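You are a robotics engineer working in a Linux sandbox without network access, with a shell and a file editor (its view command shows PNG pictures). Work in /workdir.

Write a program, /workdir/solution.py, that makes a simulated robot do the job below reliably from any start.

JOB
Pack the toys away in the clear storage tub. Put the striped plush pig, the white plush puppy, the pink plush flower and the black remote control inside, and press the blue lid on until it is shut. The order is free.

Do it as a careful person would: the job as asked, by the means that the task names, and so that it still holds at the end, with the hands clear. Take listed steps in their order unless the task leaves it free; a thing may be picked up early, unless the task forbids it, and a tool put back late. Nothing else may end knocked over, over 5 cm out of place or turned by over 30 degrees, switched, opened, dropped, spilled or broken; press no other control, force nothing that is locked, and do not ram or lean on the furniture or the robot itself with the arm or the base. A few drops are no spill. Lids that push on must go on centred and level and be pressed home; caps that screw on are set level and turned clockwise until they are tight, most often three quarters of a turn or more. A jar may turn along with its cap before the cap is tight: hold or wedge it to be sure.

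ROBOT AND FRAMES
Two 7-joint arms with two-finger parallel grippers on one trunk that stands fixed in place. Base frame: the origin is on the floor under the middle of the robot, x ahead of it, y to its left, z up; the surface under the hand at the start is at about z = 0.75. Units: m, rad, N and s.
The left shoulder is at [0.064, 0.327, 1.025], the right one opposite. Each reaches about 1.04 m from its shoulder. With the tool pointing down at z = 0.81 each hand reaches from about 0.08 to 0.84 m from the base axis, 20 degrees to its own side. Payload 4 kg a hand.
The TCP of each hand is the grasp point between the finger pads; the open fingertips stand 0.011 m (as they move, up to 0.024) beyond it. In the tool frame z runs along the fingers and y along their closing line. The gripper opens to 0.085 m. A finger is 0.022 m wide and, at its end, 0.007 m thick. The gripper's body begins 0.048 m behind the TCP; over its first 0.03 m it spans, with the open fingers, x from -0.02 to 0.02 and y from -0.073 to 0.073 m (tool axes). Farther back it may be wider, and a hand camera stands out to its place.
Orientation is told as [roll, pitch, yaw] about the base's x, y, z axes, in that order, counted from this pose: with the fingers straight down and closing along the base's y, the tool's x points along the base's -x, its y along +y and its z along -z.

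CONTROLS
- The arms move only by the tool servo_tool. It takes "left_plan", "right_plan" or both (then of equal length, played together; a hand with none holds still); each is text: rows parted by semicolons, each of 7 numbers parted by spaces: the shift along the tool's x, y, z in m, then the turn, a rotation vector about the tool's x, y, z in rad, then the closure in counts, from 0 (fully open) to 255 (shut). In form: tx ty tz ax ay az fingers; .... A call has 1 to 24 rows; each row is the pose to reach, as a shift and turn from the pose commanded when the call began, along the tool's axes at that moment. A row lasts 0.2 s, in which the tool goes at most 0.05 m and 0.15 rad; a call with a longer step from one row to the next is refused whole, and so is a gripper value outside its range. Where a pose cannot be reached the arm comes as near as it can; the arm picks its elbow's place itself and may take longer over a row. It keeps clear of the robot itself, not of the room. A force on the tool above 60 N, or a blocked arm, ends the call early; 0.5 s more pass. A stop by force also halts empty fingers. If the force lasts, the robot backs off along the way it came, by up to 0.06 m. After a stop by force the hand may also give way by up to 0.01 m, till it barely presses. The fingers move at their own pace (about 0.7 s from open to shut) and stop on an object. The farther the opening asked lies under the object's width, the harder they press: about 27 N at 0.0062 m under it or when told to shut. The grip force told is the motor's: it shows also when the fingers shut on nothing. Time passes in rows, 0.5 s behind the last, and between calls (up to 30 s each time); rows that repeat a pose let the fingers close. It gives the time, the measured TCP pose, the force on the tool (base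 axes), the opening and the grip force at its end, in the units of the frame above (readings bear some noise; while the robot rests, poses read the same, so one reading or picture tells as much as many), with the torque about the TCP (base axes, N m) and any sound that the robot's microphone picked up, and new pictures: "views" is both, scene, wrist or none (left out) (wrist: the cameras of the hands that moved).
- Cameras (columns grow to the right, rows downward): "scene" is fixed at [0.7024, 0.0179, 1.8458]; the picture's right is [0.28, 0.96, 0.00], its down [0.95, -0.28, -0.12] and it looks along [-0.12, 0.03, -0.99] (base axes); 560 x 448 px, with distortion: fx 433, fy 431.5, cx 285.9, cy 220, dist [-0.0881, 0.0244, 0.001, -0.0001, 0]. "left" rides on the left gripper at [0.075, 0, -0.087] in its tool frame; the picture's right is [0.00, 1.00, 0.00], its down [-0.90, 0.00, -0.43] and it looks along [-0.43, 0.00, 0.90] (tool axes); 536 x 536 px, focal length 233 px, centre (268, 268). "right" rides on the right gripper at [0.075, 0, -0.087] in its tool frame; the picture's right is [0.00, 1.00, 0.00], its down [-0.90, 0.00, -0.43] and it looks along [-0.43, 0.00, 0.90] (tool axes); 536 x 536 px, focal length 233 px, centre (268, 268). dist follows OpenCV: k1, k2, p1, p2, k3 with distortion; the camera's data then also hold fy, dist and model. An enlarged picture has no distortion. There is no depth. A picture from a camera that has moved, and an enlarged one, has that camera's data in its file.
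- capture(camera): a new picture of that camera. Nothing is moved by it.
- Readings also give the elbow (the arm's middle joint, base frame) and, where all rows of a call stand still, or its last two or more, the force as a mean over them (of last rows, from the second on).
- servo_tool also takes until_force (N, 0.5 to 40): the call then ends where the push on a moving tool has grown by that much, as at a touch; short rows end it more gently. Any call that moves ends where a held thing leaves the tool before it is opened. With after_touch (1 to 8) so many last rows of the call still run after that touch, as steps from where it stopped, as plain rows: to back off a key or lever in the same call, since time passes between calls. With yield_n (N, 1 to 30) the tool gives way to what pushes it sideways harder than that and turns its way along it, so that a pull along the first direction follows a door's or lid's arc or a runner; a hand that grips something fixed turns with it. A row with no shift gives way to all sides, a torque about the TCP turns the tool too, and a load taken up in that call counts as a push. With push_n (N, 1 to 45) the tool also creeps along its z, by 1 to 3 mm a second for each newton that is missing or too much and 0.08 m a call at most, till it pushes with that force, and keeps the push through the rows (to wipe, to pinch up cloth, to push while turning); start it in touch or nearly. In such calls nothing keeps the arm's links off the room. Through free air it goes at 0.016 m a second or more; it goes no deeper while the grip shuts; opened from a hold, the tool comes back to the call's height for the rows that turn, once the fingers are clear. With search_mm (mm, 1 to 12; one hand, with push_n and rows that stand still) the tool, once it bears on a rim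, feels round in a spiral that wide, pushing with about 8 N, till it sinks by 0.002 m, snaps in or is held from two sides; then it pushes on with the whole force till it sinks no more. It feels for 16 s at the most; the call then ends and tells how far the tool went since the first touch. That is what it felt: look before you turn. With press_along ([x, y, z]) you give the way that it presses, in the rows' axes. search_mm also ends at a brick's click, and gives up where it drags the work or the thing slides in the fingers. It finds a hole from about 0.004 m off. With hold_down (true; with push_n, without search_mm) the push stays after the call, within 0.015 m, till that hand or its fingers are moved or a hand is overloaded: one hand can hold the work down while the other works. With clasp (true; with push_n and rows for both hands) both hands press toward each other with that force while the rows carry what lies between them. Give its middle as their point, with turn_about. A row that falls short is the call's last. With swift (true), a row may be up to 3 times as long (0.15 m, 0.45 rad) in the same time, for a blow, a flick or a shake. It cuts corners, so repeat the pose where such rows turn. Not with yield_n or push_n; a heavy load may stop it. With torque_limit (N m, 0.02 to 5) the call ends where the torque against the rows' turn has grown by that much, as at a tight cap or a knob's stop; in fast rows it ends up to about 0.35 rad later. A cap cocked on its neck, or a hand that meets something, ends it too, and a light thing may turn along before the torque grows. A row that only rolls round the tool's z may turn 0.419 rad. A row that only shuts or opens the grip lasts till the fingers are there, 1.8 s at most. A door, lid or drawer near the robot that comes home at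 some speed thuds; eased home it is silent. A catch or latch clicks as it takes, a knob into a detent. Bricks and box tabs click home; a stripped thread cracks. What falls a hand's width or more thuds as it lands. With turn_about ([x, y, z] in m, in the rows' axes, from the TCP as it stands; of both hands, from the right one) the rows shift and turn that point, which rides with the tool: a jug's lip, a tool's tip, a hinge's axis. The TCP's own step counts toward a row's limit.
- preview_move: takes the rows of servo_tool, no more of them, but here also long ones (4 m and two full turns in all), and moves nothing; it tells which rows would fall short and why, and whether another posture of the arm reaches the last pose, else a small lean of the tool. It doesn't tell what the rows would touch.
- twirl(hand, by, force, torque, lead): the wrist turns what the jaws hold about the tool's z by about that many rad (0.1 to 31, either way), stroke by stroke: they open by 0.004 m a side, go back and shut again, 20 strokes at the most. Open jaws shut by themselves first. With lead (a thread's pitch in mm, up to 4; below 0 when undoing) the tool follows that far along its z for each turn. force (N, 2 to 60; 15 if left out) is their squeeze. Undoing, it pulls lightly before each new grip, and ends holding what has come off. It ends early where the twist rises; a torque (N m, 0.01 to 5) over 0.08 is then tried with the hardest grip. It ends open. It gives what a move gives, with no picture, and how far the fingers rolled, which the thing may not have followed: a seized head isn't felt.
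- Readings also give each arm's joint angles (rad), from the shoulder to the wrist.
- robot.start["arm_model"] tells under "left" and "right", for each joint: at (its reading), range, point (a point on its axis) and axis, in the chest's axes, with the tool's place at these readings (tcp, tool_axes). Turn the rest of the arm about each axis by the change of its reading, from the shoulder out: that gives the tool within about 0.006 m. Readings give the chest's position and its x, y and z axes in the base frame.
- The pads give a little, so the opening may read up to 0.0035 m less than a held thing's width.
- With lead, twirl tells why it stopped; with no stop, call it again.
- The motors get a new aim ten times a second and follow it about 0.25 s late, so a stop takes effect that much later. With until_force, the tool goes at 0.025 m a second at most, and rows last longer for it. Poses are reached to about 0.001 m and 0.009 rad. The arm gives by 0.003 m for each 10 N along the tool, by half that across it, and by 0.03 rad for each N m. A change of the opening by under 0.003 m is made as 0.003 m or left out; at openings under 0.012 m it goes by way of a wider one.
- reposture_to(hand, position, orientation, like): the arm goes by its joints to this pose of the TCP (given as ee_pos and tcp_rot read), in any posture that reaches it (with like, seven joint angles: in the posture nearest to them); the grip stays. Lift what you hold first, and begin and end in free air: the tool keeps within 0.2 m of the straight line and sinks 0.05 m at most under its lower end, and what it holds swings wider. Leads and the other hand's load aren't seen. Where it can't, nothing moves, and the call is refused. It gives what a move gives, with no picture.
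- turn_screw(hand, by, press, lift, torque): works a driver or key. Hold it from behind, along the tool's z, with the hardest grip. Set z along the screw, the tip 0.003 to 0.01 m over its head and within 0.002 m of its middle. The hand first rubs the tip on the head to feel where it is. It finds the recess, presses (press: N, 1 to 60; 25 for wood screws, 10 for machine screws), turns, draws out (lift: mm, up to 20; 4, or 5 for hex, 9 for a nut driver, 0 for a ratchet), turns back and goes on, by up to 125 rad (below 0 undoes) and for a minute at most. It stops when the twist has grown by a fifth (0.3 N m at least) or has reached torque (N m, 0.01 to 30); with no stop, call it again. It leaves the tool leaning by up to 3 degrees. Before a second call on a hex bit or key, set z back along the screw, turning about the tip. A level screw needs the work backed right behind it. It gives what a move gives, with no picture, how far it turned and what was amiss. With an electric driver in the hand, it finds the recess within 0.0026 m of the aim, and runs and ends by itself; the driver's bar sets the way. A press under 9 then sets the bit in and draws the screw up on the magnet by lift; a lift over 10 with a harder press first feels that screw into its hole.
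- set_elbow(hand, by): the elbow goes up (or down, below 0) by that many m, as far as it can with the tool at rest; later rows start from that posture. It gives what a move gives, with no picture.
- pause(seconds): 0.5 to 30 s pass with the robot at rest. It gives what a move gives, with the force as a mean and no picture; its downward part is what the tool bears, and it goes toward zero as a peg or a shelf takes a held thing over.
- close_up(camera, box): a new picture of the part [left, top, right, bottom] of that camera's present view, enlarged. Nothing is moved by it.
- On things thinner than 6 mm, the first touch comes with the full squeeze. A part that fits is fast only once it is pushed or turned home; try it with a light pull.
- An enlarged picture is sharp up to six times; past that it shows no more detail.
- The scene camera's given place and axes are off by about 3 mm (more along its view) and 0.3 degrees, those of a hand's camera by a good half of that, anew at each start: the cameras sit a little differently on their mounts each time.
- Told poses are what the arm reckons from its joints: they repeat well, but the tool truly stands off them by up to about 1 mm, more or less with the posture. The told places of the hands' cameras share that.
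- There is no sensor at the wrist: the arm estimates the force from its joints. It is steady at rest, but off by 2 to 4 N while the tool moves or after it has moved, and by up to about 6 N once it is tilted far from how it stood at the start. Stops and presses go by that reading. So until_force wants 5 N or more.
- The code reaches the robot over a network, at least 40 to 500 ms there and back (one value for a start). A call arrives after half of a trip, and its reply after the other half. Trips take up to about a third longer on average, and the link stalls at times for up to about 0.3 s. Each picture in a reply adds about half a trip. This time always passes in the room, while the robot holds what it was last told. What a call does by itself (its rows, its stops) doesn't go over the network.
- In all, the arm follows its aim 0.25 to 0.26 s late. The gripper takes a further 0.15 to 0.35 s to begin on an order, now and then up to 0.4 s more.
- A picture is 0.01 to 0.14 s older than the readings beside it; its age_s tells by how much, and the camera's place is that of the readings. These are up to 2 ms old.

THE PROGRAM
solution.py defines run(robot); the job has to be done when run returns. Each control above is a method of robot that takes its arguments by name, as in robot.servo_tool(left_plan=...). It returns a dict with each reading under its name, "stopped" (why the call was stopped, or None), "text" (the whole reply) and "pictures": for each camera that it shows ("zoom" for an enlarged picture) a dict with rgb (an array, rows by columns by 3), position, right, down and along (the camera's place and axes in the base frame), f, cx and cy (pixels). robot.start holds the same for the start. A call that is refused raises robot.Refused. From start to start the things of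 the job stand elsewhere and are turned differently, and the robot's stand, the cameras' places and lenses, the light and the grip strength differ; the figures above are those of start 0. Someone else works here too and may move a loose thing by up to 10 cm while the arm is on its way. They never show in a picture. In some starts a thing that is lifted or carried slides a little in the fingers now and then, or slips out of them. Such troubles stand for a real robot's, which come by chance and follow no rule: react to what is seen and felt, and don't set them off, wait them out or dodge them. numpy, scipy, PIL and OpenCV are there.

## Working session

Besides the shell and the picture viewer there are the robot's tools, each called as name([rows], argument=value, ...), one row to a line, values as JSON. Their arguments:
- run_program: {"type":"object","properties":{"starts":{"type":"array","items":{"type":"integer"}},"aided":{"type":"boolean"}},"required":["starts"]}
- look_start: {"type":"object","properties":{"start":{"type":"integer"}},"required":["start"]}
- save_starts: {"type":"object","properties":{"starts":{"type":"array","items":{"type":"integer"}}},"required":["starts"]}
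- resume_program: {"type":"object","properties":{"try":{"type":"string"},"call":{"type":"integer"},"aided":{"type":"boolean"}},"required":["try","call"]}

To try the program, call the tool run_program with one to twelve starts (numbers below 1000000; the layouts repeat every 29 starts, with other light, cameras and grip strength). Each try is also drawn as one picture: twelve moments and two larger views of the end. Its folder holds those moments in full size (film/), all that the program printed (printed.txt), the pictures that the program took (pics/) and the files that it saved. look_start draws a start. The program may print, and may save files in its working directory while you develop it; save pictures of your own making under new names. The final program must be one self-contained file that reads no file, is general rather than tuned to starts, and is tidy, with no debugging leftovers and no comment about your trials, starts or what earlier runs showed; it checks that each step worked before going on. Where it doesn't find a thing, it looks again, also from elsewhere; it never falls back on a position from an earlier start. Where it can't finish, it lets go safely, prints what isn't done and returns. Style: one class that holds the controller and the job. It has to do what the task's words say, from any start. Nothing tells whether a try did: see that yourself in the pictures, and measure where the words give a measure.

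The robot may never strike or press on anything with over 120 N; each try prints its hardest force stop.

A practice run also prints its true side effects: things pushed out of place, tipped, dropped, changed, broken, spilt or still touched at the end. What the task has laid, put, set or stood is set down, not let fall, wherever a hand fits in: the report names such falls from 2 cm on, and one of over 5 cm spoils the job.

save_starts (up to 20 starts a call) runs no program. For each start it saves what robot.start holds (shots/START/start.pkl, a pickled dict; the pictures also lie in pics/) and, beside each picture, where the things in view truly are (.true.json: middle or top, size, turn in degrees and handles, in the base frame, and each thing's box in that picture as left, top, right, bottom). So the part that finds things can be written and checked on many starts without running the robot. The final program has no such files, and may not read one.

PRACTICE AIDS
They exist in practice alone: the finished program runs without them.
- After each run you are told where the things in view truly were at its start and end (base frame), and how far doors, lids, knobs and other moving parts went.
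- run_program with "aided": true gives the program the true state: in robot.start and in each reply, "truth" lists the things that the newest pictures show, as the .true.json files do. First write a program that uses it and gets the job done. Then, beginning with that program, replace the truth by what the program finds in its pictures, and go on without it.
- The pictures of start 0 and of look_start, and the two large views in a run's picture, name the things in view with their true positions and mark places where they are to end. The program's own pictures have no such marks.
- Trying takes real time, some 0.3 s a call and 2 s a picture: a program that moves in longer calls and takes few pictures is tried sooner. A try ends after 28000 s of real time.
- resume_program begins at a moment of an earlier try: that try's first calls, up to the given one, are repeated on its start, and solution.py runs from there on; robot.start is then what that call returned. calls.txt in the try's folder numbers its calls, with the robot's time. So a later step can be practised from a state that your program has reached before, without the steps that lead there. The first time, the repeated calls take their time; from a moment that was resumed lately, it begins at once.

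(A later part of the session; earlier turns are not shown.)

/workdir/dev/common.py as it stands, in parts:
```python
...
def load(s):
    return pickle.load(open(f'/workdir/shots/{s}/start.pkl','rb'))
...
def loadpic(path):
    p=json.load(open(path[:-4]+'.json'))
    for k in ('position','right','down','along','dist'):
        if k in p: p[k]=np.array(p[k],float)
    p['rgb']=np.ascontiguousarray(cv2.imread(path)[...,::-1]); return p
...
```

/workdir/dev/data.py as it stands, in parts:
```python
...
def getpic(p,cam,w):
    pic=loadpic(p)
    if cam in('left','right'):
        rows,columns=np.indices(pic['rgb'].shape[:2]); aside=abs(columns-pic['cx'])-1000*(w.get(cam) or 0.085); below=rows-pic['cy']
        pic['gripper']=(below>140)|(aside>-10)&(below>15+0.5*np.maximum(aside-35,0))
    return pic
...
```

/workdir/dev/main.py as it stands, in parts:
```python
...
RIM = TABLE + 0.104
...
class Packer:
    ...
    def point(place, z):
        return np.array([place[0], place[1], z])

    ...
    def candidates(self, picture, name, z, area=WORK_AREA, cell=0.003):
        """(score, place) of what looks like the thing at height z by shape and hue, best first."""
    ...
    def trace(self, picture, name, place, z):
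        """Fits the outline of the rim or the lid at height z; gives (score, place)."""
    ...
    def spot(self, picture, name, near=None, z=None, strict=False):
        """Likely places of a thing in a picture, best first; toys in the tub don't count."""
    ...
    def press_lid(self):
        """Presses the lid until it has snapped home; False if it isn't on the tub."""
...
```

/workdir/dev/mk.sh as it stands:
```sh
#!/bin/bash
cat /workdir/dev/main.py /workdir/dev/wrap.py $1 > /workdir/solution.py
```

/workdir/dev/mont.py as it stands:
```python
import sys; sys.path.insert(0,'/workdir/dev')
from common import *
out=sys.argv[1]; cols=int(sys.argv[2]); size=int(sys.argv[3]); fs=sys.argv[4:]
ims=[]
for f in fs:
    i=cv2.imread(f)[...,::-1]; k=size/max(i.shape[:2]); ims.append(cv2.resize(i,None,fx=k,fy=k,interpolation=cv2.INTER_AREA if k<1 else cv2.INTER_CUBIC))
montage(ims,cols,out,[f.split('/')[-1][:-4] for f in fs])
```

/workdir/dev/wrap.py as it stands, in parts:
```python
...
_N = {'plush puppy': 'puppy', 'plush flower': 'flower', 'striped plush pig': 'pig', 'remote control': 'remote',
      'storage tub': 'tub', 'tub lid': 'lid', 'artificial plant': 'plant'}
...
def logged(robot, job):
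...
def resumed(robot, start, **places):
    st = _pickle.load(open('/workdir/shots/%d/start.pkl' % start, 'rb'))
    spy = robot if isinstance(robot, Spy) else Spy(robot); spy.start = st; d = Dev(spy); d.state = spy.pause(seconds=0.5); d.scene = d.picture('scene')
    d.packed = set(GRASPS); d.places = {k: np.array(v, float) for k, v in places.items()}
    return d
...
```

```bash
cd /workdir && ls dev && cat dev/r6.py; cat > dev/t35.py <<'EOF'
from data import *
import main, pickle
from main import *
class R: start=pickle.load(open('/workdir/shots/0/start.pkl','rb'))
P=Packer(R)
F='runs/077_start26/pics/'
t=np.array([0.583,0.371,np.radians(75)])
pic=getpic(F+'101_left.png','left',{'left':0.0}); tub=P.spot(pic,'tub',t)[0]; print('hand',tub,np.degrees(tub[2]))
for n,name,z in (('104','tub',RIM),('135','tub',RIM),('152','lid',RIM+.003),('158','lid',RIM+.002),('173','lid',RIM+.002),('189','lid',RIM+.002),('204','lid',RIM+.002),('220','lid',RIM+.002)):
    q=P.spot(loadpic(F+n+'_zoom.png'),name,t,z)[0]
    if n=='104': bias=P.point(tub-q,0); print('bias',bias)
    print(n,name,(q+bias).round(4),np.degrees(q[2]).round(1))
EOF
python3 dev/t35.py
```

```text
base.py
common.py
data.py
e1.py
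e10.py
e11.py
e12.py
e2.py
e3.py
e4.py
e5.py
e6.py
e7.py
e8.py
e9.py
ed.py
lg.sh
m.py
main.py
main_v1.py
main_v2.py
main_v3.py
main_v4.py
main_v5.py
main_v6.py
main_v7.py
mk.sh
mkr.sh
mont.py
r1.py
r2.py
r3.py
r4.py
r4_stats.py
r5.py
r6.py
r7.py
r8.py
r9.py
t0.py
t1.py
t10.py
t11.py
t12.py
t13.py
t14.py
t15.py
t16.py
t2.py
t20.py
t21.py
t22.py
t23.py
t24.py
t25.py
t26.py
t27.py
t28.py
t29.py
t3.py
t30.py
t31.py
t32.py
t33.py
t34.py
t4.py
t5.py
t6.py
t7.py
t8.py
t9.py
vis.py
wrap.py
def run(robot):
    out=[]
    def job(spy):
        d = Dev(spy); d.park('right'); d.state = spy.pause(seconds=0.5); d.picture('scene')
        t = spy.T['_remote']; place = np.array([*t['centre'][:2], np.radians(t['yaw'])])
        tcp, axes = d.plan_grasp('remote', place); d.hover(tcp, axes)
        s = 'free'
        for o in (0.036, 0.030, 0.036, 0.029, 0.024, 0.029):
            d.grip('left', o); s += ' %.1f:%.1f' % (1e3 * o, 1e3 * d.width('left'))
        out.append(s); d.grip('left', 0.065)
        d.move('left', tcp + 0.006 * UP, axes); d.grip('left', 0); w = d.width('left'); s = 'w %.1f F %.0f |' % (1e3 * w, d.state['left_finger_force'])
        for e in (0.0003, 0.0007, 0.001, 0.0014, 0.0017, 0.002, 0.0025, 0.003):
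            d.grip('left', w + 0.005); a = d.width('left') - w - 0.005; d.grip('left', w - e)
            s += ' %.1f(%+.1f):w%.1f F%.0f' % (1e3 * e, 1e3 * a, 1e3 * d.width('left'), d.state['left_finger_force'])
        out.append(s); s = 'direct'
        for e in (0.0007, 0.001, 0.0014, 0.0017, 0.002, 0.0025, 0.003):
            d.grip('left', 0); d.grip('left', w - e)
            s += ' %.1f:w%.1f F%.0f' % (1e3 * e, 1e3 * d.width('left'), d.state['left_finger_force'])
        out.append(s); d.grip('left', 0.065); d.rise('left')
    logged(robot, job); print('\n'.join(out))
hand [0.58286128 0.37120586 1.31822469] 75.52871113287601
bias [-0.0027072   0.00064258  0.        ]
104 tub [0.5829 0.3712 1.3094] 75.0
135 tub [0.5828 0.3712 1.3089] 75.0
152 lid [0.5809 0.3672 1.2946] 74.2
158 lid [0.5823 0.3715 1.2966] 74.3
173 lid [0.5808 0.3685 1.2616] 72.3
189 lid [0.5843 0.3681 1.273 ] 72.9
204 lid [0.5875 0.37   1.3499] 77.3
220 lid [0.5874 0.3679 1.3779] 78.9
```

```bash
cd /workdir && cat > dev/r10.py <<'EOF'
def run(robot):
    def job(spy):
        d = resumed(spy, 26, tub=(0.5828, 0.3712, 1.3089)); d.bias = np.array([-0.0027, 0.00064, 0]); d.opening = {'left': 0.0, 'right': 0.0}
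        def show(tag):
            out = spy.capture(camera='scene')
            print('TRUE', tag, [(_N[t['name']], t['centre'], t.get('yaw'), t.get('tilt'), t.get('top_z')) for t in out['truth'] if t['name'] in _N and 'centre' in t])
        show('start')
        sv = d.servo
        def servo(*a, **k):
            r = sv(*a, **k); show(''); return r
        d.servo = servo
        try: d.press_lid()
        except RuntimeError as e: print(e)
    logged(robot, job)
EOF
dev/mk.sh /workdir/dev/r10.py; ls shots | tr '\n' ' '
```

```text
0 1 10 100 101 102 103 104 105 106 11 12 13 14 15 16 17 18 19 2 29 3 30 31 32 33 34 35 36 37 38 39 4 40 41 42 43 44 45 46 47 48 5 58 59 6 60 61 62 63 64 65 66 67 68 69 7 70 71 72 73 74 75 76 77 8 87 88 89 9 90 91 92 93 94 95 96 97 98 99 
```

save_starts(starts=[26])

```text
shots/26: start.pkl, pics/000_scene.true.json, pics/000_right.true.json, pics/000_left.true.json
```

resume_program(try="077_start26", call=128, aided=true)

```text
start 26: the program ran to its end; ended at 322 s after 50 calls; force stops 0; side effects: none; picture: runs/080_start26/film.png
truly, at the start (base frame, m): remote control middle [0.366, 0.233, 0.761], turned 80.0 degrees; storage tub top [0.583, 0.371, 0.753], turned 75.0 degrees; striped plush pig middle [0.4, -0.104, 0.776]; storage tub middle [0.583, 0.371, 0.802], turned 75.0 degrees; plush puppy middle [0.74, 0.081, 0.768]; plush flower middle [0.592, -0.049, 0.768]; drive stick middle [0.37, 0.277, 0.787], turned to -0.0 degrees (shut 0.0, open 25.0); artificial plant middle [0.583, 0.084, 0.781], turned -129.0 degrees
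truly, at the end (base frame, m): remote control middle [0.572, 0.314, 0.764], turned 158.0 degrees; storage tub top [0.587, 0.362, 0.753], turned 73.0 degrees; striped plush pig middle [0.615, 0.322, 0.801]; storage tub middle [0.587, 0.362, 0.802], turned 73.0 degrees; plush puppy middle [0.612, 0.375, 0.809]; plush flower middle [0.593, 0.386, 0.77]; tub lid middle [0.583, 0.359, 0.854], turned -108.0 degrees; drive stick middle [0.53, 0.327, 0.79], turned to -0.0 degrees (shut 0.0, open 25.0); front wheels middle [0.85, 0.496, 0.781], turned to 6.0 degrees (shut 0.0, open 360.0); artificial plant middle [0.583, 0.084, 0.781], turned -129.0 degrees; battery cover middle [0.85, 0.544, 0.794], turned -90.0 degrees; radio car middle [0.85, 0.548, 0.773], turned -90.0 degrees; rear wheels middle [0.85, 0.6, 0.788], turned to 0.0 degrees (shut 0.0, open 360.0)
truly, parts that move: drive stick turns from 0 (shut) to 25 (open) degrees: -0 at the start, -0 to 0.1 on the way, -0 at the end; front wheels turns from 0 (shut) to 360 (open) degrees: 6 at the start, 6 to 6 on the way, 6 at the end; rear wheels turns from 0 (shut) to 360 (open) degrees: 0 at the start, 0 to 0 on the way, 0 at the end; clear pencil case lid turns from 0 (shut) to 115 (open) degrees: -0 at the start, -0 to -0 on the way, -0 at the end; blue pencil case lid turns from 0 (shut) to 115 (open) degrees: -0 at the start, -0 to -0 on the way, -0 at the end; test button slides from 0 (shut) to 3 (open) mm: -0 at the start, -0 to -0 on the way, -0 at the end; pink box lid turns from 0 (shut) to 115 (open) degrees: -0 at the start, -0 to -0 on the way, -0 at the end
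picks 0 surveys 0 stowlooks 0 drags 0 pushes 0 presses 2 takes 0 stick 0 refused 0 lost 0 short 0 | TRUE  [('remote', [0.572, 0.314, 0.764], 158.0, 0, None), ('pig', [0.615, 0.322, 0.801], None, None, 0.831), ('tub', [0.587, 0.362, 0.802], 73.0, 0, None), ('puppy', [0.612, 0.375, 0.809], None, None, 0.841), ('flower', [0.593, 0.386, 0.77], None, None, 0.788), ('lid', [0.583, 0.359, 0.854], -108.0, 0, None), ('plant', [0.583, 0.084, 0.781], -129.0, 88, None)]
```

```bash
cd /workdir && grep -v -e cand -e '~' -e 'capture' runs/080_start26/log.txt | sed -E "s/\('(remote|pig|flower|plant|puppy)', [^)]*\),? ?//g" | cut -c1-200
```

```text
[1] pause {'seconds': 0.5} 
TRUE start [('tub', [0.58, 0.376, 0.802], 74.0, 0, None), ]
== press_lid []
[4] close_up {'camera': 'scene', 'box': [310, 66, 442, 197]} 
    trace lid 0.64 [0.5849 0.3709 1.2964] 
    trace lid 0.64 [0.5849 0.3709 1.2964] 
    trace lid 0.61 [0.5849 0.3712 1.2986] 
    watch lid [0.5822 0.3716 1.2964]  tub [0.5828 0.3712 1.3089]
[5] 271s repos l [0.4253, 0.3598, 0.9898] w 0.0 F [0.0, 0.6, -1.8] [-0.1 -0.1 -0.0 2.2 -0.0 0.5 0.0] e1.45 
[6] 273s servo l [0.5812, 0.3722, 0.9117] w 0.0853 F [-1.9, -0.4, -0.7]  
TRUE  [('tub', [0.58, 0.376, 0.802], 74.0, 0, None), ('lid', [0.583, 0.37, 0.857], -105.0, 2, None), ]
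[8] 274s servo l [0.5813, 0.3713, 0.8878] w 0.0853 F [-0.2, 0.3, -0.5]  
TRUE  [('tub', [0.58, 0.376, 0.802], 74.0, 0, None), ('lid', [0.583, 0.37, 0.857], -105.0, 2, None), ]
[10] 277s servo l [0.581, 0.3717, 0.8746] w 0.0853 F [0.2, 0.5, -0.6]  ['stopped in row 8 (left hand): TOUCH']
TRUE  [('tub', [0.58, 0.376, 0.802], 74.0, 0, None), ('lid', [0.582, 0.37, 0.857], -105.0, 2, None), ]
[12] 278s servo l [0.581, 0.3716, 0.8749] w 0.0853 F [1.5, 1.6, 1.1]  
TRUE  [('tub', [0.58, 0.376, 0.802], 74.0, 0, None), ('lid', [0.582, 0.37, 0.857], -105.0, 2, None), ]
[14] 279s servo l [0.5818, 0.3717, 0.8749] w 0.0853 F [-0.4, 1.1, 3.0]  
TRUE  [('tub', [0.58, 0.376, 0.802], 74.0, 0, None), ('lid', [0.583, 0.37, 0.857], -105.0, 2, None), ]
[16] 284s servo l [0.5808, 0.3716, 0.8739] w 0.086 F [-0.3, 0.1, 4.3]  
TRUE  [('tub', [0.59, 0.372, 0.802], 73.0, 0, None), ('lid', [0.585, 0.369, 0.858], -106.0, 2, None), ]
[18] 286s servo l [0.5813, 0.3718, 0.8735] w 0.086 F [-3.3, -0.1, 14.3]  
TRUE  [('tub', [0.59, 0.372, 0.802], 73.0, 0, None), ('lid', [0.585, 0.369, 0.857], -106.0, 2, None), ]
    bear 15 lid [0.585, 0.369, 0.857] -106.0 tub [0.59, 0.372, 0.802] 73.0
[20] 288s servo l [0.5819, 0.3716, 0.8731] w 0.086 F [-4.7, 0.3, 22.5]  
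TRUE  [('tub', [0.591, 0.372, 0.802], 73.0, 0, None), ('lid', [0.586, 0.368, 0.857], -106.0, 2, None), ]
    bear 22 lid [0.586, 0.368, 0.857] -106.0 tub [0.591, 0.372, 0.802] 73.0
[22] 290s servo l [0.5823, 0.3716, 0.873] w 0.086 F [-6.1, -0.5, 28.7]  
TRUE  [('tub', [0.591, 0.372, 0.802], 73.0, 0, None), ('lid', [0.586, 0.368, 0.857], -106.0, 2, None), ]
    bear 28 lid [0.586, 0.368, 0.857] -106.0 tub [0.591, 0.372, 0.802] 73.0
[24] 291s servo l [0.5822, 0.3719, 0.9167] w 0.0853 F [0.4, 0.0, 1.5]  
TRUE  [('tub', [0.591, 0.372, 0.802], 73.0, 0, None), ('lid', [0.586, 0.369, 0.857], -106.0, 2, None), ]
[26] 292s servo l [0.5819, 0.3717, 0.9702] w 0.0853 F [0.1, 0.4, -1.3]  
TRUE  [('tub', [0.591, 0.372, 0.802], 73.0, 0, None), ('lid', [0.586, 0.369, 0.857], -106.0, 2, None), ]
[28] 296s repos l [0.1997, 0.6999, 1.1005] w 0.0853 F [1.9, 0.5, -0.9] [-1.2 0.2 0.0 1.5 -0.0 1.5 0.0] e1.44 
[29] close_up {'camera': 'scene', 'box': [310, 66, 442, 197]} 
    trace lid 0.65 [0.5883 0.3694 1.2941] err mm [2.3 0.4] 0.1 deg z 0.857 tilt 2
    trace lid 0.62 [0.5883 0.3696 1.303 ] err mm [2.3 0.6] 0.7 deg z 0.857 tilt 2
    watch lid [0.5856 0.3701 1.2941] err mm [-0.4  1.1] 0.1 deg z 0.857 tilt 2 tub [0.5828 0.3712 1.3089]
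[30] 300s repos l [0.4288, 0.359, 0.9905] w 0.0853 F [-1.8, 1.0, 1.0] [-0.2 -0.1 -0.1 2.2 -0.0 0.5 0.0] e1.45 
[31] 302s servo l [0.5836, 0.3705, 0.9122] w 0.0853 F [0.4, 1.8, -0.8]  
TRUE  [('tub', [0.591, 0.372, 0.802], 73.0, 0, None), ('lid', [0.586, 0.369, 0.857], -106.0, 2, None), ]
[33] 304s servo l [0.5846, 0.3698, 0.8872] w 0.0853 F [0.8, 0.4, 1.1]  
TRUE  [('tub', [0.591, 0.372, 0.802], 73.0, 0, None), ('lid', [0.586, 0.369, 0.857], -106.0, 2, None), ]
[35] 307s servo l [0.5849, 0.37, 0.8748] w 0.0853 F [-1.2, 0.8, 0.5]  ['stopped in row 8 (left hand): TOUCH']
TRUE  [('tub', [0.591, 0.372, 0.802], 73.0, 0, None), ('lid', [0.586, 0.369, 0.857], -106.0, 2, None), ]
[37] 308s servo l [0.585, 0.37, 0.8747] w 0.0853 F [-1.4, 1.0, 2.1]  
TRUE  [('tub', [0.591, 0.372, 0.802], 73.0, 0, None), ('lid', [0.586, 0.369, 0.857], -106.0, 2, None), ]
[39] 309s servo l [0.5829, 0.3713, 0.8746] w 0.0855 F [0.3, 1.4, 4.2]  
TRUE  [('tub', [0.59, 0.372, 0.802], 73.0, 0, None), ('lid', [0.584, 0.369, 0.858], -106.0, 2, None), ]
[41] 315s servo l [0.5821, 0.3709, 0.8711] w 0.0853 F [-0.2, 1.1, -0.7]  
TRUE  [('tub', [0.587, 0.362, 0.802], 73.0, 0, None), ('lid', [0.583, 0.359, 0.854], -108.0, 0, None), ]
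[43] 317s servo l [0.5823, 0.3709, 0.8709] w 0.0855 F [-4.7, 1.1, 15.3]  
TRUE  [('tub', [0.587, 0.362, 0.802], 73.0, 0, None), ('lid', [0.583, 0.359, 0.854], -108.0, 0, None), ]
    bear 15 lid [0.583, 0.359, 0.854] -108.0 tub [0.587, 0.362, 0.802] 73.0
[45] 319s servo l [0.5826, 0.3709, 0.8708] w 0.0855 F [-7.1, 0.9, 22.3]  
TRUE  [('tub', [0.587, 0.362, 0.802], 73.0, 0, None), ('lid', [0.583, 0.359, 0.854], -108.0, 0, None), ]
    bear 22 lid [0.583, 0.359, 0.854] -108.0 tub [0.587, 0.362, 0.802] 73.0
[47] 321s servo l [0.5829, 0.3711, 0.8707] w 0.0855 F [-8.2, 1.4, 28.4]  
TRUE  [('tub', [0.587, 0.362, 0.802], 73.0, 0, None), ('lid', [0.584, 0.359, 0.854], -108.0, 0, None), ]
    bear 28 lid [0.584, 0.359, 0.854] -108.0 tub [0.587, 0.362, 0.802] 73.0
[49] 322s servo l [0.582, 0.3707, 0.9141] w 0.0853 F [0.1, 1.4, -1.5]  ['heard: snap']
TRUE  [('tub', [0.587, 0.362, 0.802], 73.0, 0, None), ('lid', [0.583, 0.359, 0.854], -108.0, 0, None), ]
```

```bash
cd /workdir && cat dev/r4.py dev/r4_stats.py | head -70; for d in runs/068_start* runs/076_start* runs/077_start*; do echo -n "$(basename $d): zooms $(ls $d/pics/*_zoom.png | wc -l) scenes $(ls $d/pics/*_scene.png | wc -l) calls $(wc -l < $d/calls.txt); "; done; echo; grep -c 'bear 22' runs/0[4-7]*_start*/log.txt | awk -F: '$2>1' | tr '\n' ' '; echo; grep -c 'bear 22' runs/0[4-7]*_start*/log.txt | awk -F: '$2==1' | wc -l
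```

```text
def run(robot):
    out={}
    def job(spy):
        d = Dev(spy); d.park('right'); d.state = spy.pause(seconds=0.5); d.picture('scene')
        home = np.array(spy.T['_pig']['centre'][:2]) + [-0.02, 0.24]
        def rel():
            t = spy.T['_remote']; y = np.radians(t['yaw']); v = d.pose('left')[0] - t['centre']
            return np.array([1e3 * v @ d.toward(y), 1e3 * v @ d.toward(y + np.pi / 2), t['tilt']])
        held = lambda: d.state['left_finger_force'] > 3 and d.width('left') > 0.01
        for n in range(40):
            seam, limited = VAR[n % len(VAR)]
            d.grip('left', 0.065); d.rise('left', 0.9); d.state = spy.pause(seconds=0.5)
            t = spy.T['_remote']; place = np.array([*t['centre'][:2], np.radians(t['yaw'])])
            if t['centre'][2] < 0.7 or t['tilt'] > 120: break
            side = t['tilt'] > 5
            tcp, axes = d.plan_grasp('remote', place); lean = np.arcsin(axes[2, 0]); h = d.point(axes[:, 0], 0); h /= norm(h)
            if seam: tcp = tcp + (-0.0357 + 0.0205 / np.cos(lean)) * d.toward(place[2]) - 0.0145 * np.tan(lean) * h
            if n == 0 or np.trace(axes @ d.pose('left')[1].T) < 2.5: d.hover(tcp, axes)
            if n == 0: d.picture('left')
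            d.move('left', tcp + 0.1 * UP, axes)
            d.move('left', tcp + 0.006 * UP, axes); d.grip('left', 0)
            if not held(): continue
            if limited and not side: d.grip('left', d.width('left') - 0.0025); d.state = spy.pause(seconds=0.5)
            if side:
                d.shift('left', 0.05 * UP); ax = d.pose('left')[1]; up = np.array(spy.T['_stick']['centre']) - t['centre'] if '_stick' in spy.T else UP
                a = d.toward(place[2]); sgn = np.sign(np.cross(up, UP) @ a)
                d.shift('left', 0.01 * UP, sgn * 0.9 * a); d.shift('left', -0.06 * UP, step=0.005, until_force=8); d.grip('left', 0.06); d.shift('left', -0.08 * d.pose('left')[1][:, 2]); d.hover(tcp, axes); continue
            r0 = rel(); s = 'F%.0f ' % d.state['left_finger_force'] if n < 5 else ''
            if not held(): s += 'NOTHELD'
            d.shift('left', 0.12 * UP, step=0.035)
            way = d.point(home - tcp[:2], 0)
            for k in range(9):
                if not held(): d.state = spy.pause(seconds=1); s += 'L%d:%.0f,%.0f' % (k, *(rel() - r0)[:2]); break
                d.shift('left', 0.03 * d.toward(k * np.pi / 2) + (way if k == 0 else 0), step=0.008 if k else 0.03)
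            if held(): s += 'ok%.0f/t%.0f' % tuple((rel() - r0)[[0, 2]]); d.shift('left', -0.12 * UP, step=0.02)
            out.setdefault(('seam' if seam else 'mid') + (' limited' if limited else ' shut'), []).append(s)
    logged(robot, job)
    for k, v in out.items(): print(k, ' '.join(v))
VAR = [(0, 0), (0, 1), (1, 1), (1, 0)]
_N['drive stick'] = 'stick'
def run(robot):
    out={}
    def job(spy):
        d = Dev(spy); d.park('right'); d.state = spy.pause(seconds=0.5); d.picture('scene')
        home = np.array(spy.T['_pig']['centre'][:2]) + [-0.02, 0.24]
        def rel():
            t = spy.T['_remote']; y = np.radians(t['yaw']); v = d.pose('left')[0] - t['centre']
            return np.array([1e3 * v @ d.toward(y), 1e3 * v @ d.toward(y + np.pi / 2), t['tilt']])
        held = lambda: d.state['left_finger_force'] > 3 and d.width('left') > 0.01
        for n in range(40):
            seam, limited = VAR[n % len(VAR)]
            d.grip('left', 0.065); d.rise('left', 0.9); d.state = spy.pause(seconds=0.5)
            t = spy.T['_remote']; place = np.array([*t['centre'][:2], np.radians(t['yaw'])])
            if t['centre'][2] < 0.7 or t['tilt'] > 120: break
            side = t['tilt'] > 5
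            tcp, axes = d.plan_grasp('remote', place); lean = np.arcsin(axes[2, 0]); h = d.point(axes[:, 0], 0); h /= norm(h)
            if seam: tcp = tcp + (-0.0357 + 0.0205 / np.cos(lean)) * d.toward(place[2]) - 0.0145 * np.tan(lean) * h
            if n == 0 or np.trace(axes @ d.pose('left')[1].T) < 2.5: d.hover(tcp, axes)
            if n == 0: d.picture('left')
            d.move('left', tcp + 0.1 * UP, axes)
            d.move('left', tcp + 0.006 * UP, axes); d.grip('left', 0)
            if not held(): continue
            if limited and not side: d.grip('left', d.width('left') - 0.0025); d.state = spy.pause(seconds=0.5)
            if side:
                d.shift('left', 0.05 * UP); ax = d.pose('left')[1]; up = np.array(spy.T['_stick']['centre']) - t['centre'] if '_stick' in spy.T else UP
                a = d.toward(place[2]); sgn = np.sign(np.cross(up, UP) @ a)
                d.shift('left', 0.01 * UP, sgn * 0.9 * a); d.shift('left', -0.06 * UP, step=0.005, until_force=8); d.grip('left', 0.06); d.shift('left', -0.08 * d.pose('left')[1][:, 2]); d.hover(tcp, axes); continue
            r0 = rel(); s = 'F%.0f ' % d.state['left_finger_force'] if n < 5 else ''
            if not held(): s += 'NOTHELD'
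            d.shift('left', 0.12 * UP, step=0.035)
068_start71: zooms 8 scenes 3 calls 139; 068_start72: zooms 8 scenes 3 calls 145; 068_start73: zooms 0 scenes 5 calls 100; 068_start74: zooms 8 scenes 3 calls 139; 068_start75: zooms 8 scenes 3 calls 139; 068_start76: zooms 8 scenes 3 calls 139; 068_start77: zooms 8 scenes 3 calls 139; 068_start87: zooms 8 scenes 3 calls 142; 068_start88: zooms 8 scenes 3 calls 142; 068_start89: zooms 8 scenes 3 calls 139; 068_start90: zooms 8 scenes 3 calls 139; 068_start91: zooms 8 scenes 3 calls 139; 076_start100: zooms 8 scenes 3 calls 139; 076_start101: zooms 8 scenes 3 calls 139; 076_start102: zooms 8 scenes 7 calls 213; 076_start103: zooms 8 scenes 3 calls 139; 076_start92: zooms 8 scenes 3 calls 148; 076_start93: zooms 8 scenes 3 calls 151; 076_start94: zooms 8 scenes 3 calls 139; 076_start95: zooms 8 scenes 3 calls 139; 076_start96: zooms 8 scenes 3 calls 142; 076_start97: zooms 8 scenes 3 calls 144; 076_start98: zooms 8 scenes 3 calls 139; 076_start99: zooms 8 scenes 3 calls 139; 077_start104: zooms 8 scenes 3 calls 139; 077_start20: zooms 8 scenes 3 calls 139; 077_start21: zooms 8 scenes 3 calls 139; 077_start22: zooms 8 scenes 4 calls 216; 077_start23: zooms 8 scenes 3 calls 139; 077_start24: zooms 8 scenes 4 calls 178; 077_start25: zooms 8 scenes 3 calls 139; 077_start26: zooms 12 scenes 3 calls 198; 077_start27: zooms 8 scenes 3 calls 139; 077_start28: zooms 8 scenes 3 calls 148; 
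runs/044_start16/log.txt:3 runs/045_start16/log.txt:2 runs/052_start16/log.txt:5 
71ls: cannot access 'runs/068_start73/pics/*_zoom.png': No such file or directory
```

```bash
cd /workdir && python3 dev/mont.py /tmp/m22.png 8 240 $(ls runs/077_start22/pics/*.png | grep -v 000_ | head -48); python3 dev/mont.py /tmp/m24.png 8 240 $(ls runs/077_start24/pics/*.png | grep -v 000_ | head -40)
```

```text
(no output)
```

View /tmp/m22.png

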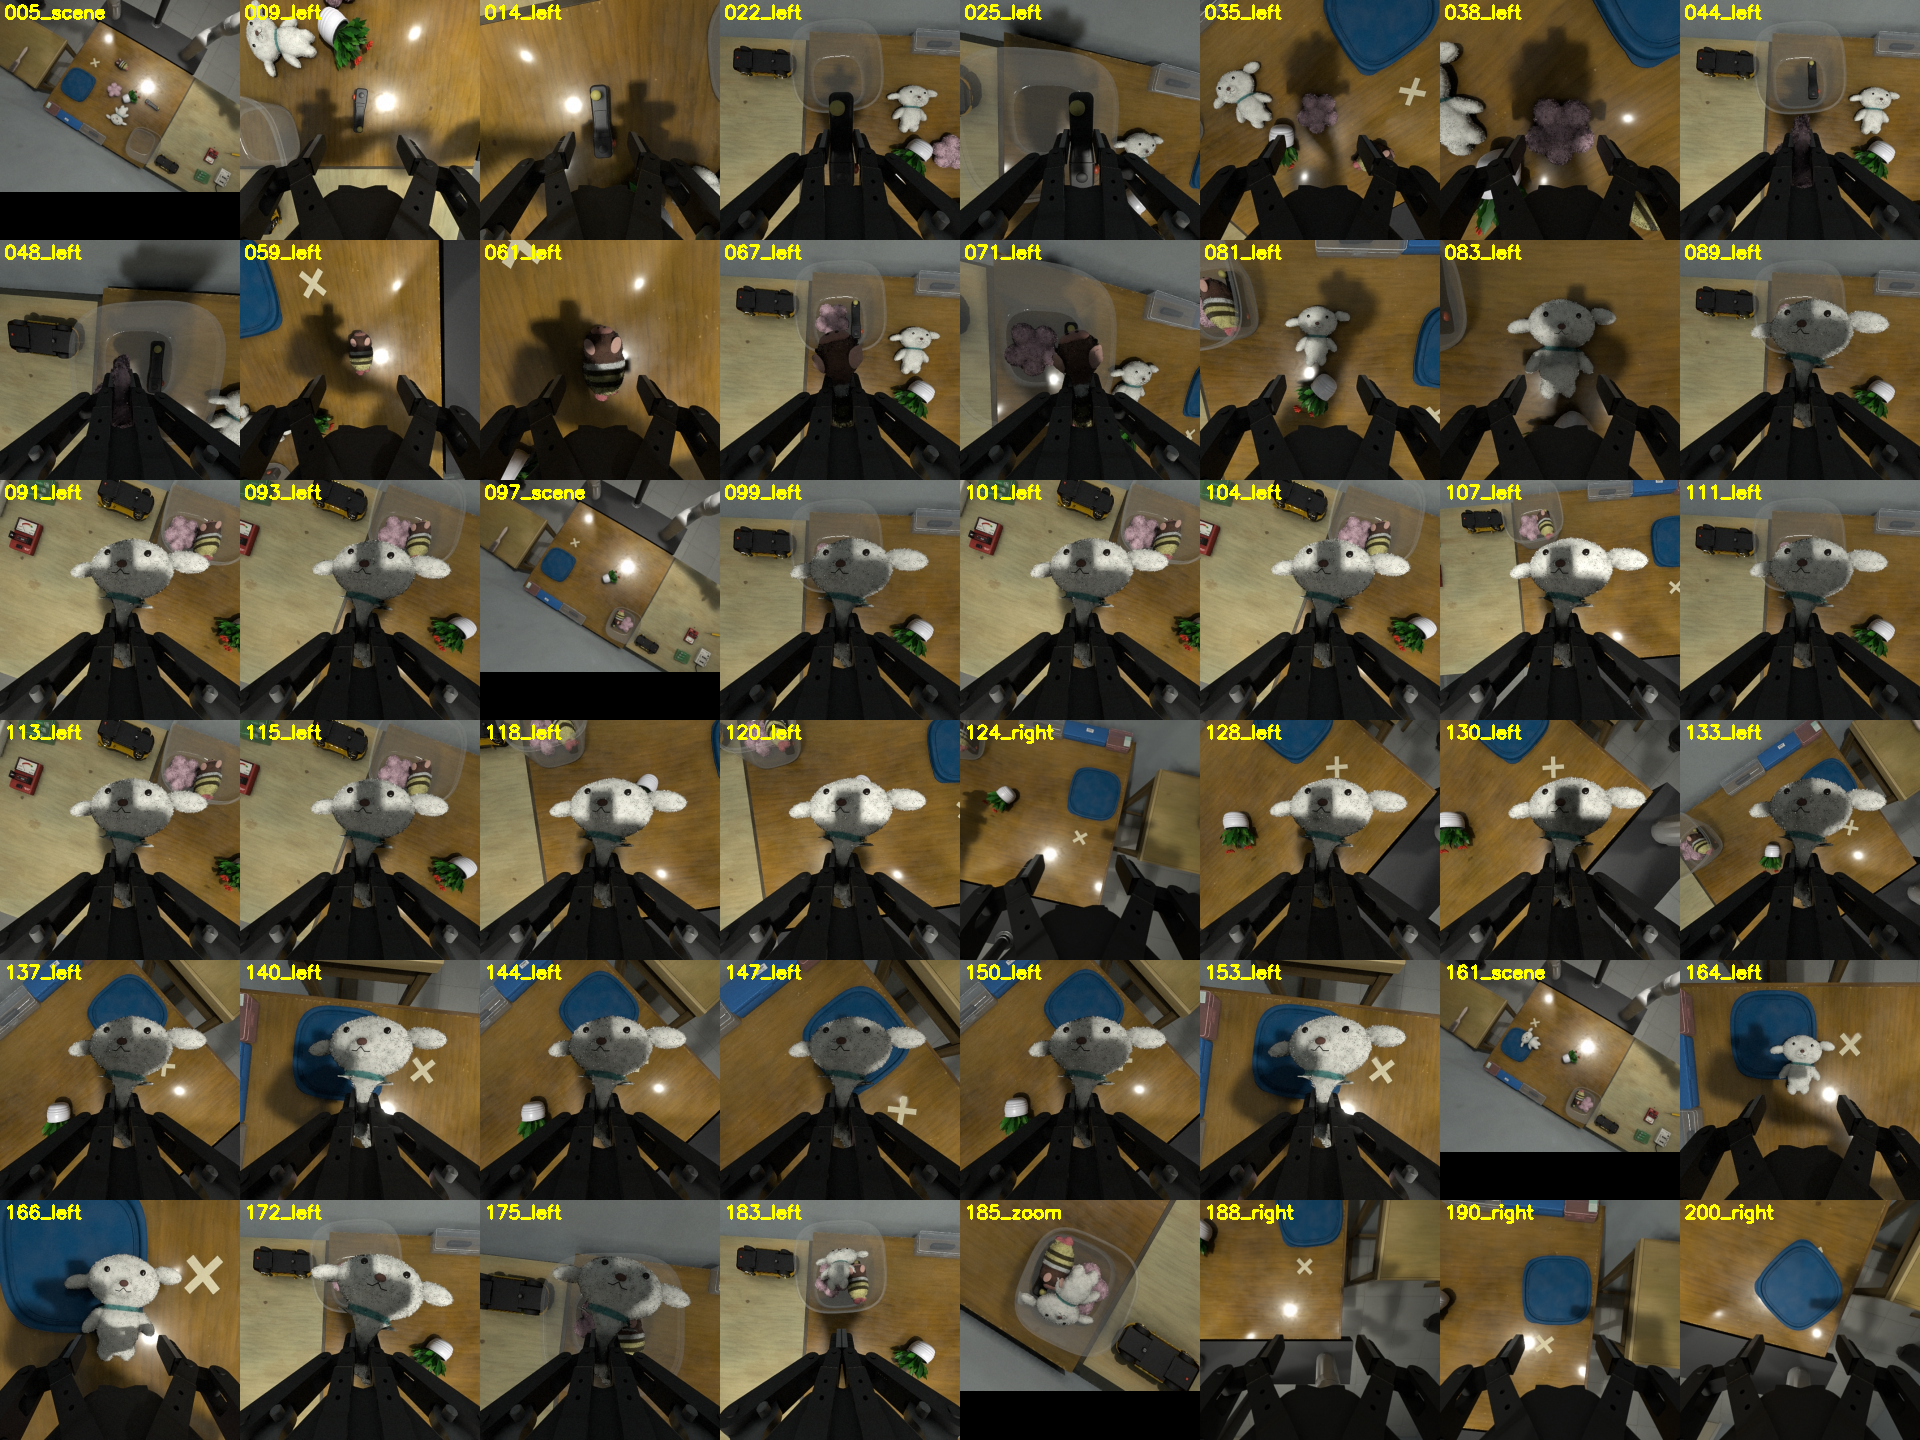

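View /tmp/m24.png

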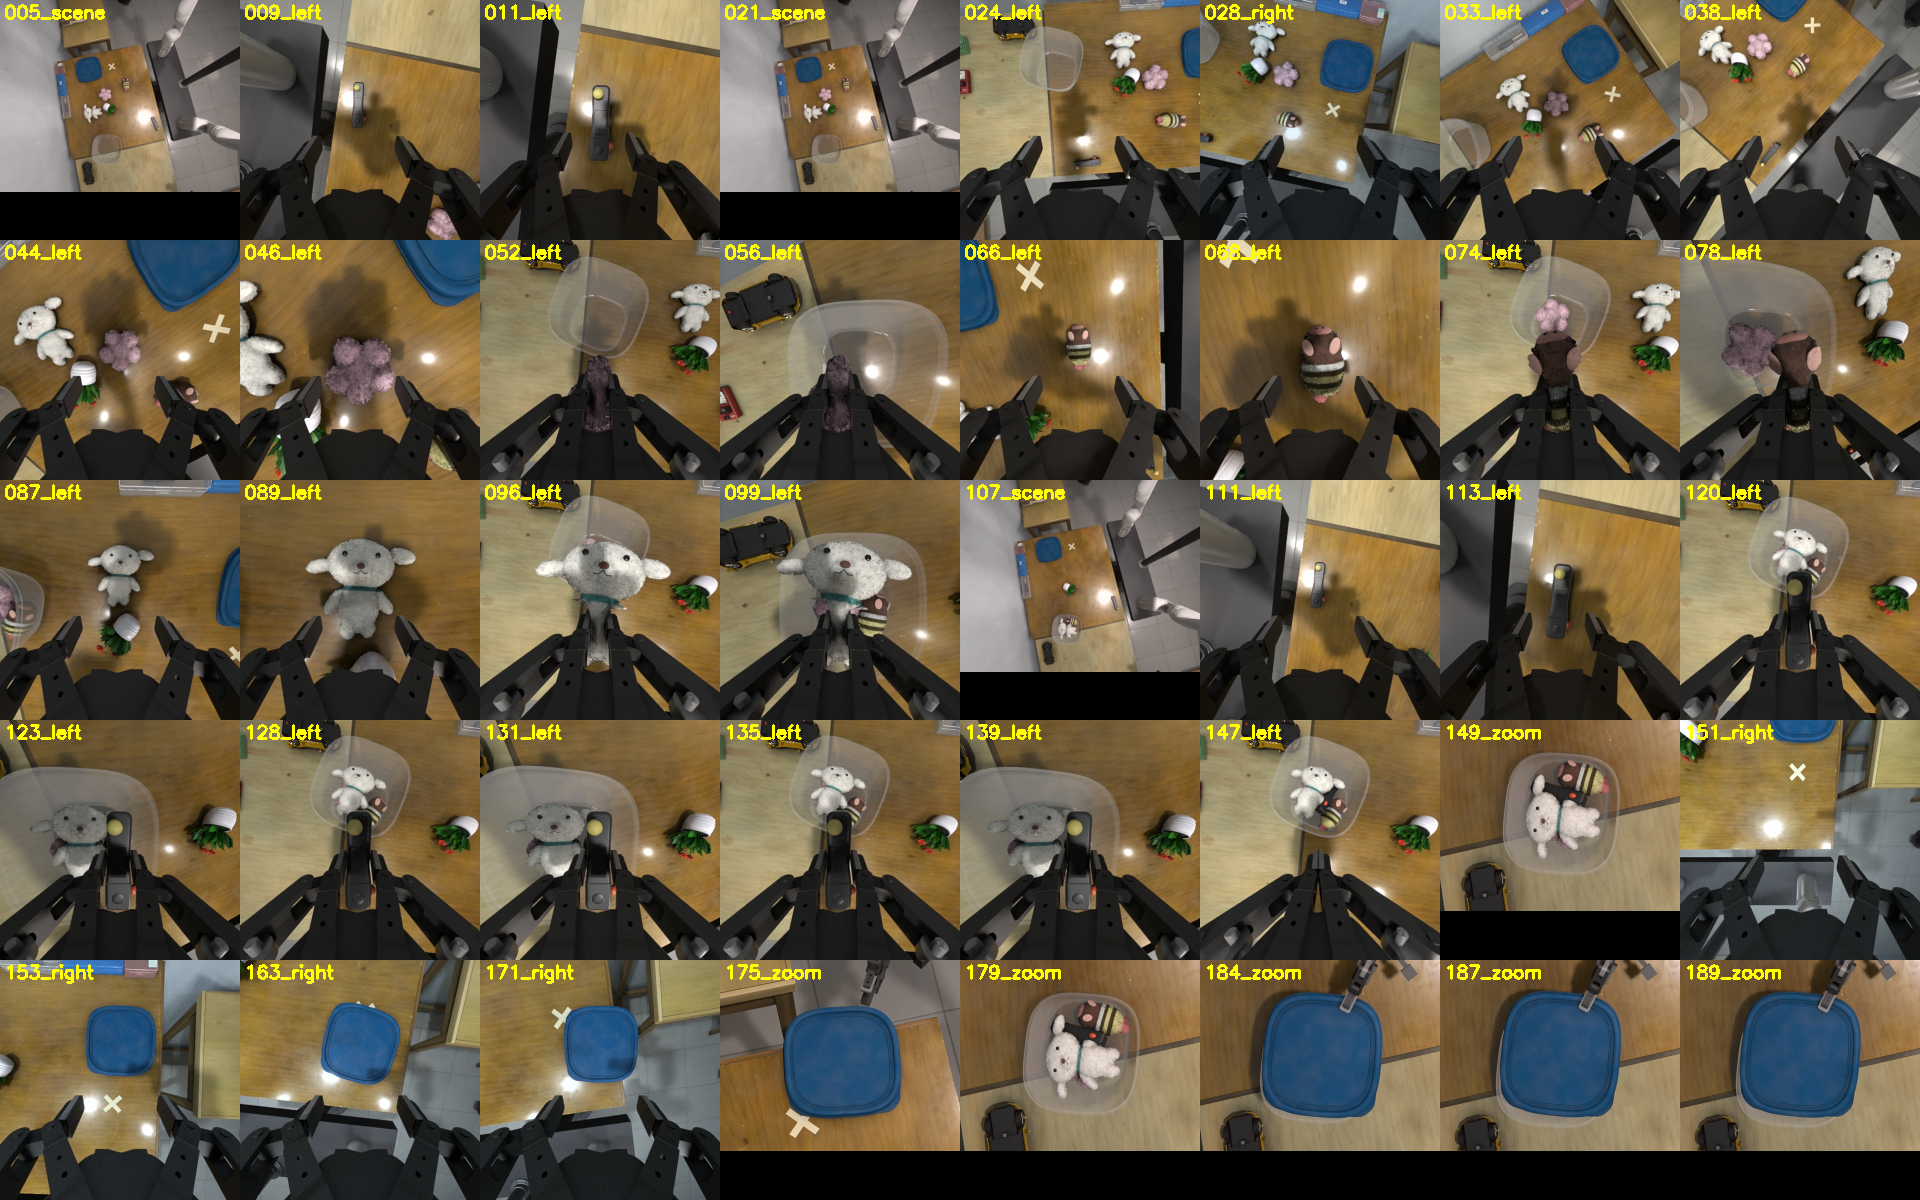

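```bash
cd /workdir && cat > dev/t36.py <<'EOF'
from data import *
import main, pickle
from main import *
np.set_printoptions(precision=3,suppress=True)
class R: start=pickle.load(open('/workdir/shots/0/start.pkl','rb'))
P=Packer(R)
F='runs/077_start22/pics/'
t=np.array([0.814,0.373,np.radians(7)])
for n in ('067','089','091','093','099','101','104','111','150','153','172'):
    pic=getpic(F+n+'_left.png','left',{'left':0.012})
    near=t if int(n)<120 or n=='172' else np.array([0.7,-0.2,0])
    c=P.candidates(pic,'tub',RIM,(near[:2]-.3,near[:2]+.3),0.002)[:3]
    print(n,[(round(s,2),p) for s,p in c],'\n     ->',[(round(s,2),p) for s,p in (P.trace(pic,'tub',p,RIM) for _,p in c)], 'direct',P.trace(pic,'tub',t,RIM))
EOF
python3 dev/t36.py; sed -n 1,22p runs/077_start24/calls.txt | tr '\n' ';'; python3 dev/mont.py /tmp/m.png 3 536 runs/077_start22/pics/{089,091,153}_left.png runs/077_start24/pics/{009,011,111}_left.png
```

```text
067 [(np.float64(0.24), array([0.816, 0.371, 0.105])), (np.float32(0.19), array([0.73 , 0.371, 0.   ])), (np.float32(0.17), array([0.736, 0.401, 0.   ]))] 
     -> [(np.float64(0.47), array([0.815, 0.371, 0.109])), (np.float64(0.18), array([ 0.729,  0.372, -0.011])), (np.float64(0.11), array([0.736, 0.404, 0.022]))] direct (np.float64(0.4710266431172689), array([0.815, 0.371, 0.109]))
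089 [(np.float32(0.18), array([0.75 , 0.293, 1.047])), (np.float32(0.18), array([0.728, 0.369, 0.   ])), (np.float32(0.17), array([0.668, 0.551, 0.   ]))] 
     -> [(np.float64(0.2), array([0.749, 0.294, 1.051])), (np.float64(0.23), array([ 0.73 ,  0.373, -0.052])), (np.float64(0.48), array([0.672, 0.552, 0.013]))] direct (np.float64(0.3243343989054362), array([0.814, 0.371, 0.138]))
091 [(np.float32(0.21), array([0.716, 0.403, 0.   ])), (np.float32(0.21), array([0.69 , 0.405, 0.105])), (np.float64(0.2), array([0.666, 0.489, 0.   ]))] 
     -> [(np.float64(0.14), array([0.719, 0.404, 0.017])), (np.float64(0.16), array([0.692, 0.406, 0.167])), (np.float64(0.16), array([ 0.664,  0.488, -0.008]))] direct (np.float64(0.42503637075424194), array([0.808, 0.374, 0.205]))
093 [(np.float32(0.22), array([0.676, 0.465, 0.628])), (np.float32(0.22), array([0.668, 0.391, 0.942])), (np.float32(0.19), array([0.726, 0.319, 0.105]))] 
     -> [(np.float64(0.21), array([0.673, 0.466, 0.667])), (np.float64(0.24), array([0.669, 0.392, 0.934])), (np.float64(0.13), array([0.726, 0.316, 0.152]))] direct (np.float64(0.3351195653279622), array([0.808, 0.372, 0.146]))
099 [(np.float32(0.19), array([0.728, 0.369, 0.   ])), (np.float32(0.18), array([0.75 , 0.287, 1.047])), (np.float32(0.17), array([0.738, 0.311, 0.105]))] 
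     -> [(np.float64(0.23), array([ 0.728,  0.37 , -0.007])), (np.float64(0.21), array([0.746, 0.289, 1.011])), (np.float64(0.19), array([0.738, 0.309, 0.075]))] direct (np.float64(0.31661396026611327), array([0.814, 0.371, 0.123]))
101 [(np.float32(0.22), array([0.716, 0.403, 0.   ])), (np.float64(0.22), array([0.666, 0.489, 0.   ])), (np.float32(0.21), array([0.69 , 0.405, 0.105]))] 
     -> [(np.float64(0.14), array([ 0.716,  0.405, -0.001])), (np.float64(0.19), array([0.665, 0.49 , 0.019])), (np.float64(0.14), array([0.691, 0.405, 0.115]))] direct (np.float64(0.49602609872817993), array([0.809, 0.375, 0.148]))
104 [(np.float32(0.22), array([0.674, 0.465, 0.628])), (np.float32(0.21), array([0.668, 0.393, 0.942])), (np.float64(0.19), array([0.788, 0.371, 0.105]))] 
     -> [(np.float64(0.24), array([0.673, 0.463, 0.691])), (np.float64(0.23), array([0.667, 0.392, 0.932])), (np.float64(0.29), array([0.786, 0.369, 0.144]))] direct (np.float64(0.3012886047363281), array([0.787, 0.37 , 0.095]))
111 [(np.float32(0.19), array([0.748, 0.291, 1.047])), (np.float32(0.18), array([0.728, 0.371, 0.   ])), (np.float32(0.18), array([0.668, 0.551, 0.   ]))] 
     -> [(np.float64(0.2), array([0.746, 0.29 , 1.094])), (np.float64(0.25), array([0.727, 0.374, 0.005])), (np.float64(0.48), array([ 0.67 ,  0.551, -0.047]))] direct (np.float64(0.3078918774922689), array([0.814, 0.371, 0.14 ]))
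150 [(np.float32(0.21), array([ 0.618, -0.174,  1.047])), (np.float64(0.19), array([ 0.622, -0.234,  0.   ])), (np.float32(0.17), array([ 0.62 , -0.19 ,  0.105]))] 
     -> [(np.float64(0.29), array([ 0.618, -0.176,  1.067])), (np.float64(0.32), array([ 0.617, -0.233, -0.032])), (np.float64(0.39), array([ 0.62, -0.19,  0.12]))] direct (np.float64(0.0), array([0.814, 0.373, 0.122]))
153 [(np.float32(0.21), array([ 0.646, -0.192,  1.466])), (np.float32(0.18), array([ 0.634, -0.25 ,  0.   ])), (np.float64(0.14), array([ 0.578, -0.424,  1.466]))] 
     -> [(np.float64(0.46), array([ 0.648, -0.191,  1.432])), (np.float64(0.38), array([ 0.634, -0.24 , -0.06 ])), (np.float64(0.38), array([ 0.582, -0.421,  1.575]))] direct (np.float64(0.0), array([0.814, 0.373, 0.122]))
172 [(np.float32(0.18), array([0.73 , 0.363, 0.105])), (np.float32(0.18), array([0.734, 0.313, 0.209])), (np.float64(0.16), array([0.814, 0.373, 0.105]))] 
     -> [(np.float64(0.21), array([0.727, 0.364, 0.131])), (np.float64(0.27), array([ 0.725,  0.324, -0.009])), (np.float64(0.36), array([0.814, 0.371, 0.114]))] direct (np.float64(0.3620017051696777), array([0.814, 0.371, 0.114]))
1 7.9 s reposture_to;2 16.8 s reposture_to;3 16.9 s capture;4 19.7 s servo_tool;5 27.5 s reposture_to;6 27.6 s capture;7 29.1 s servo_tool;8 29.2 s capture;9 32.2 s servo_tool;10 34.9 s servo_tool;11 35.6 s servo_tool;12 37.1 s servo_tool;13 38.8 s servo_tool;14 39.8 s servo_tool;15 47.5 s reposture_to;16 47.6 s capture;17 55.0 s reposture_to;18 55.1 s capture;19 60.0 s reposture_to;20 64.0 s reposture_to;21 64.1 s capture;22 69.2 s reposture_to;
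```

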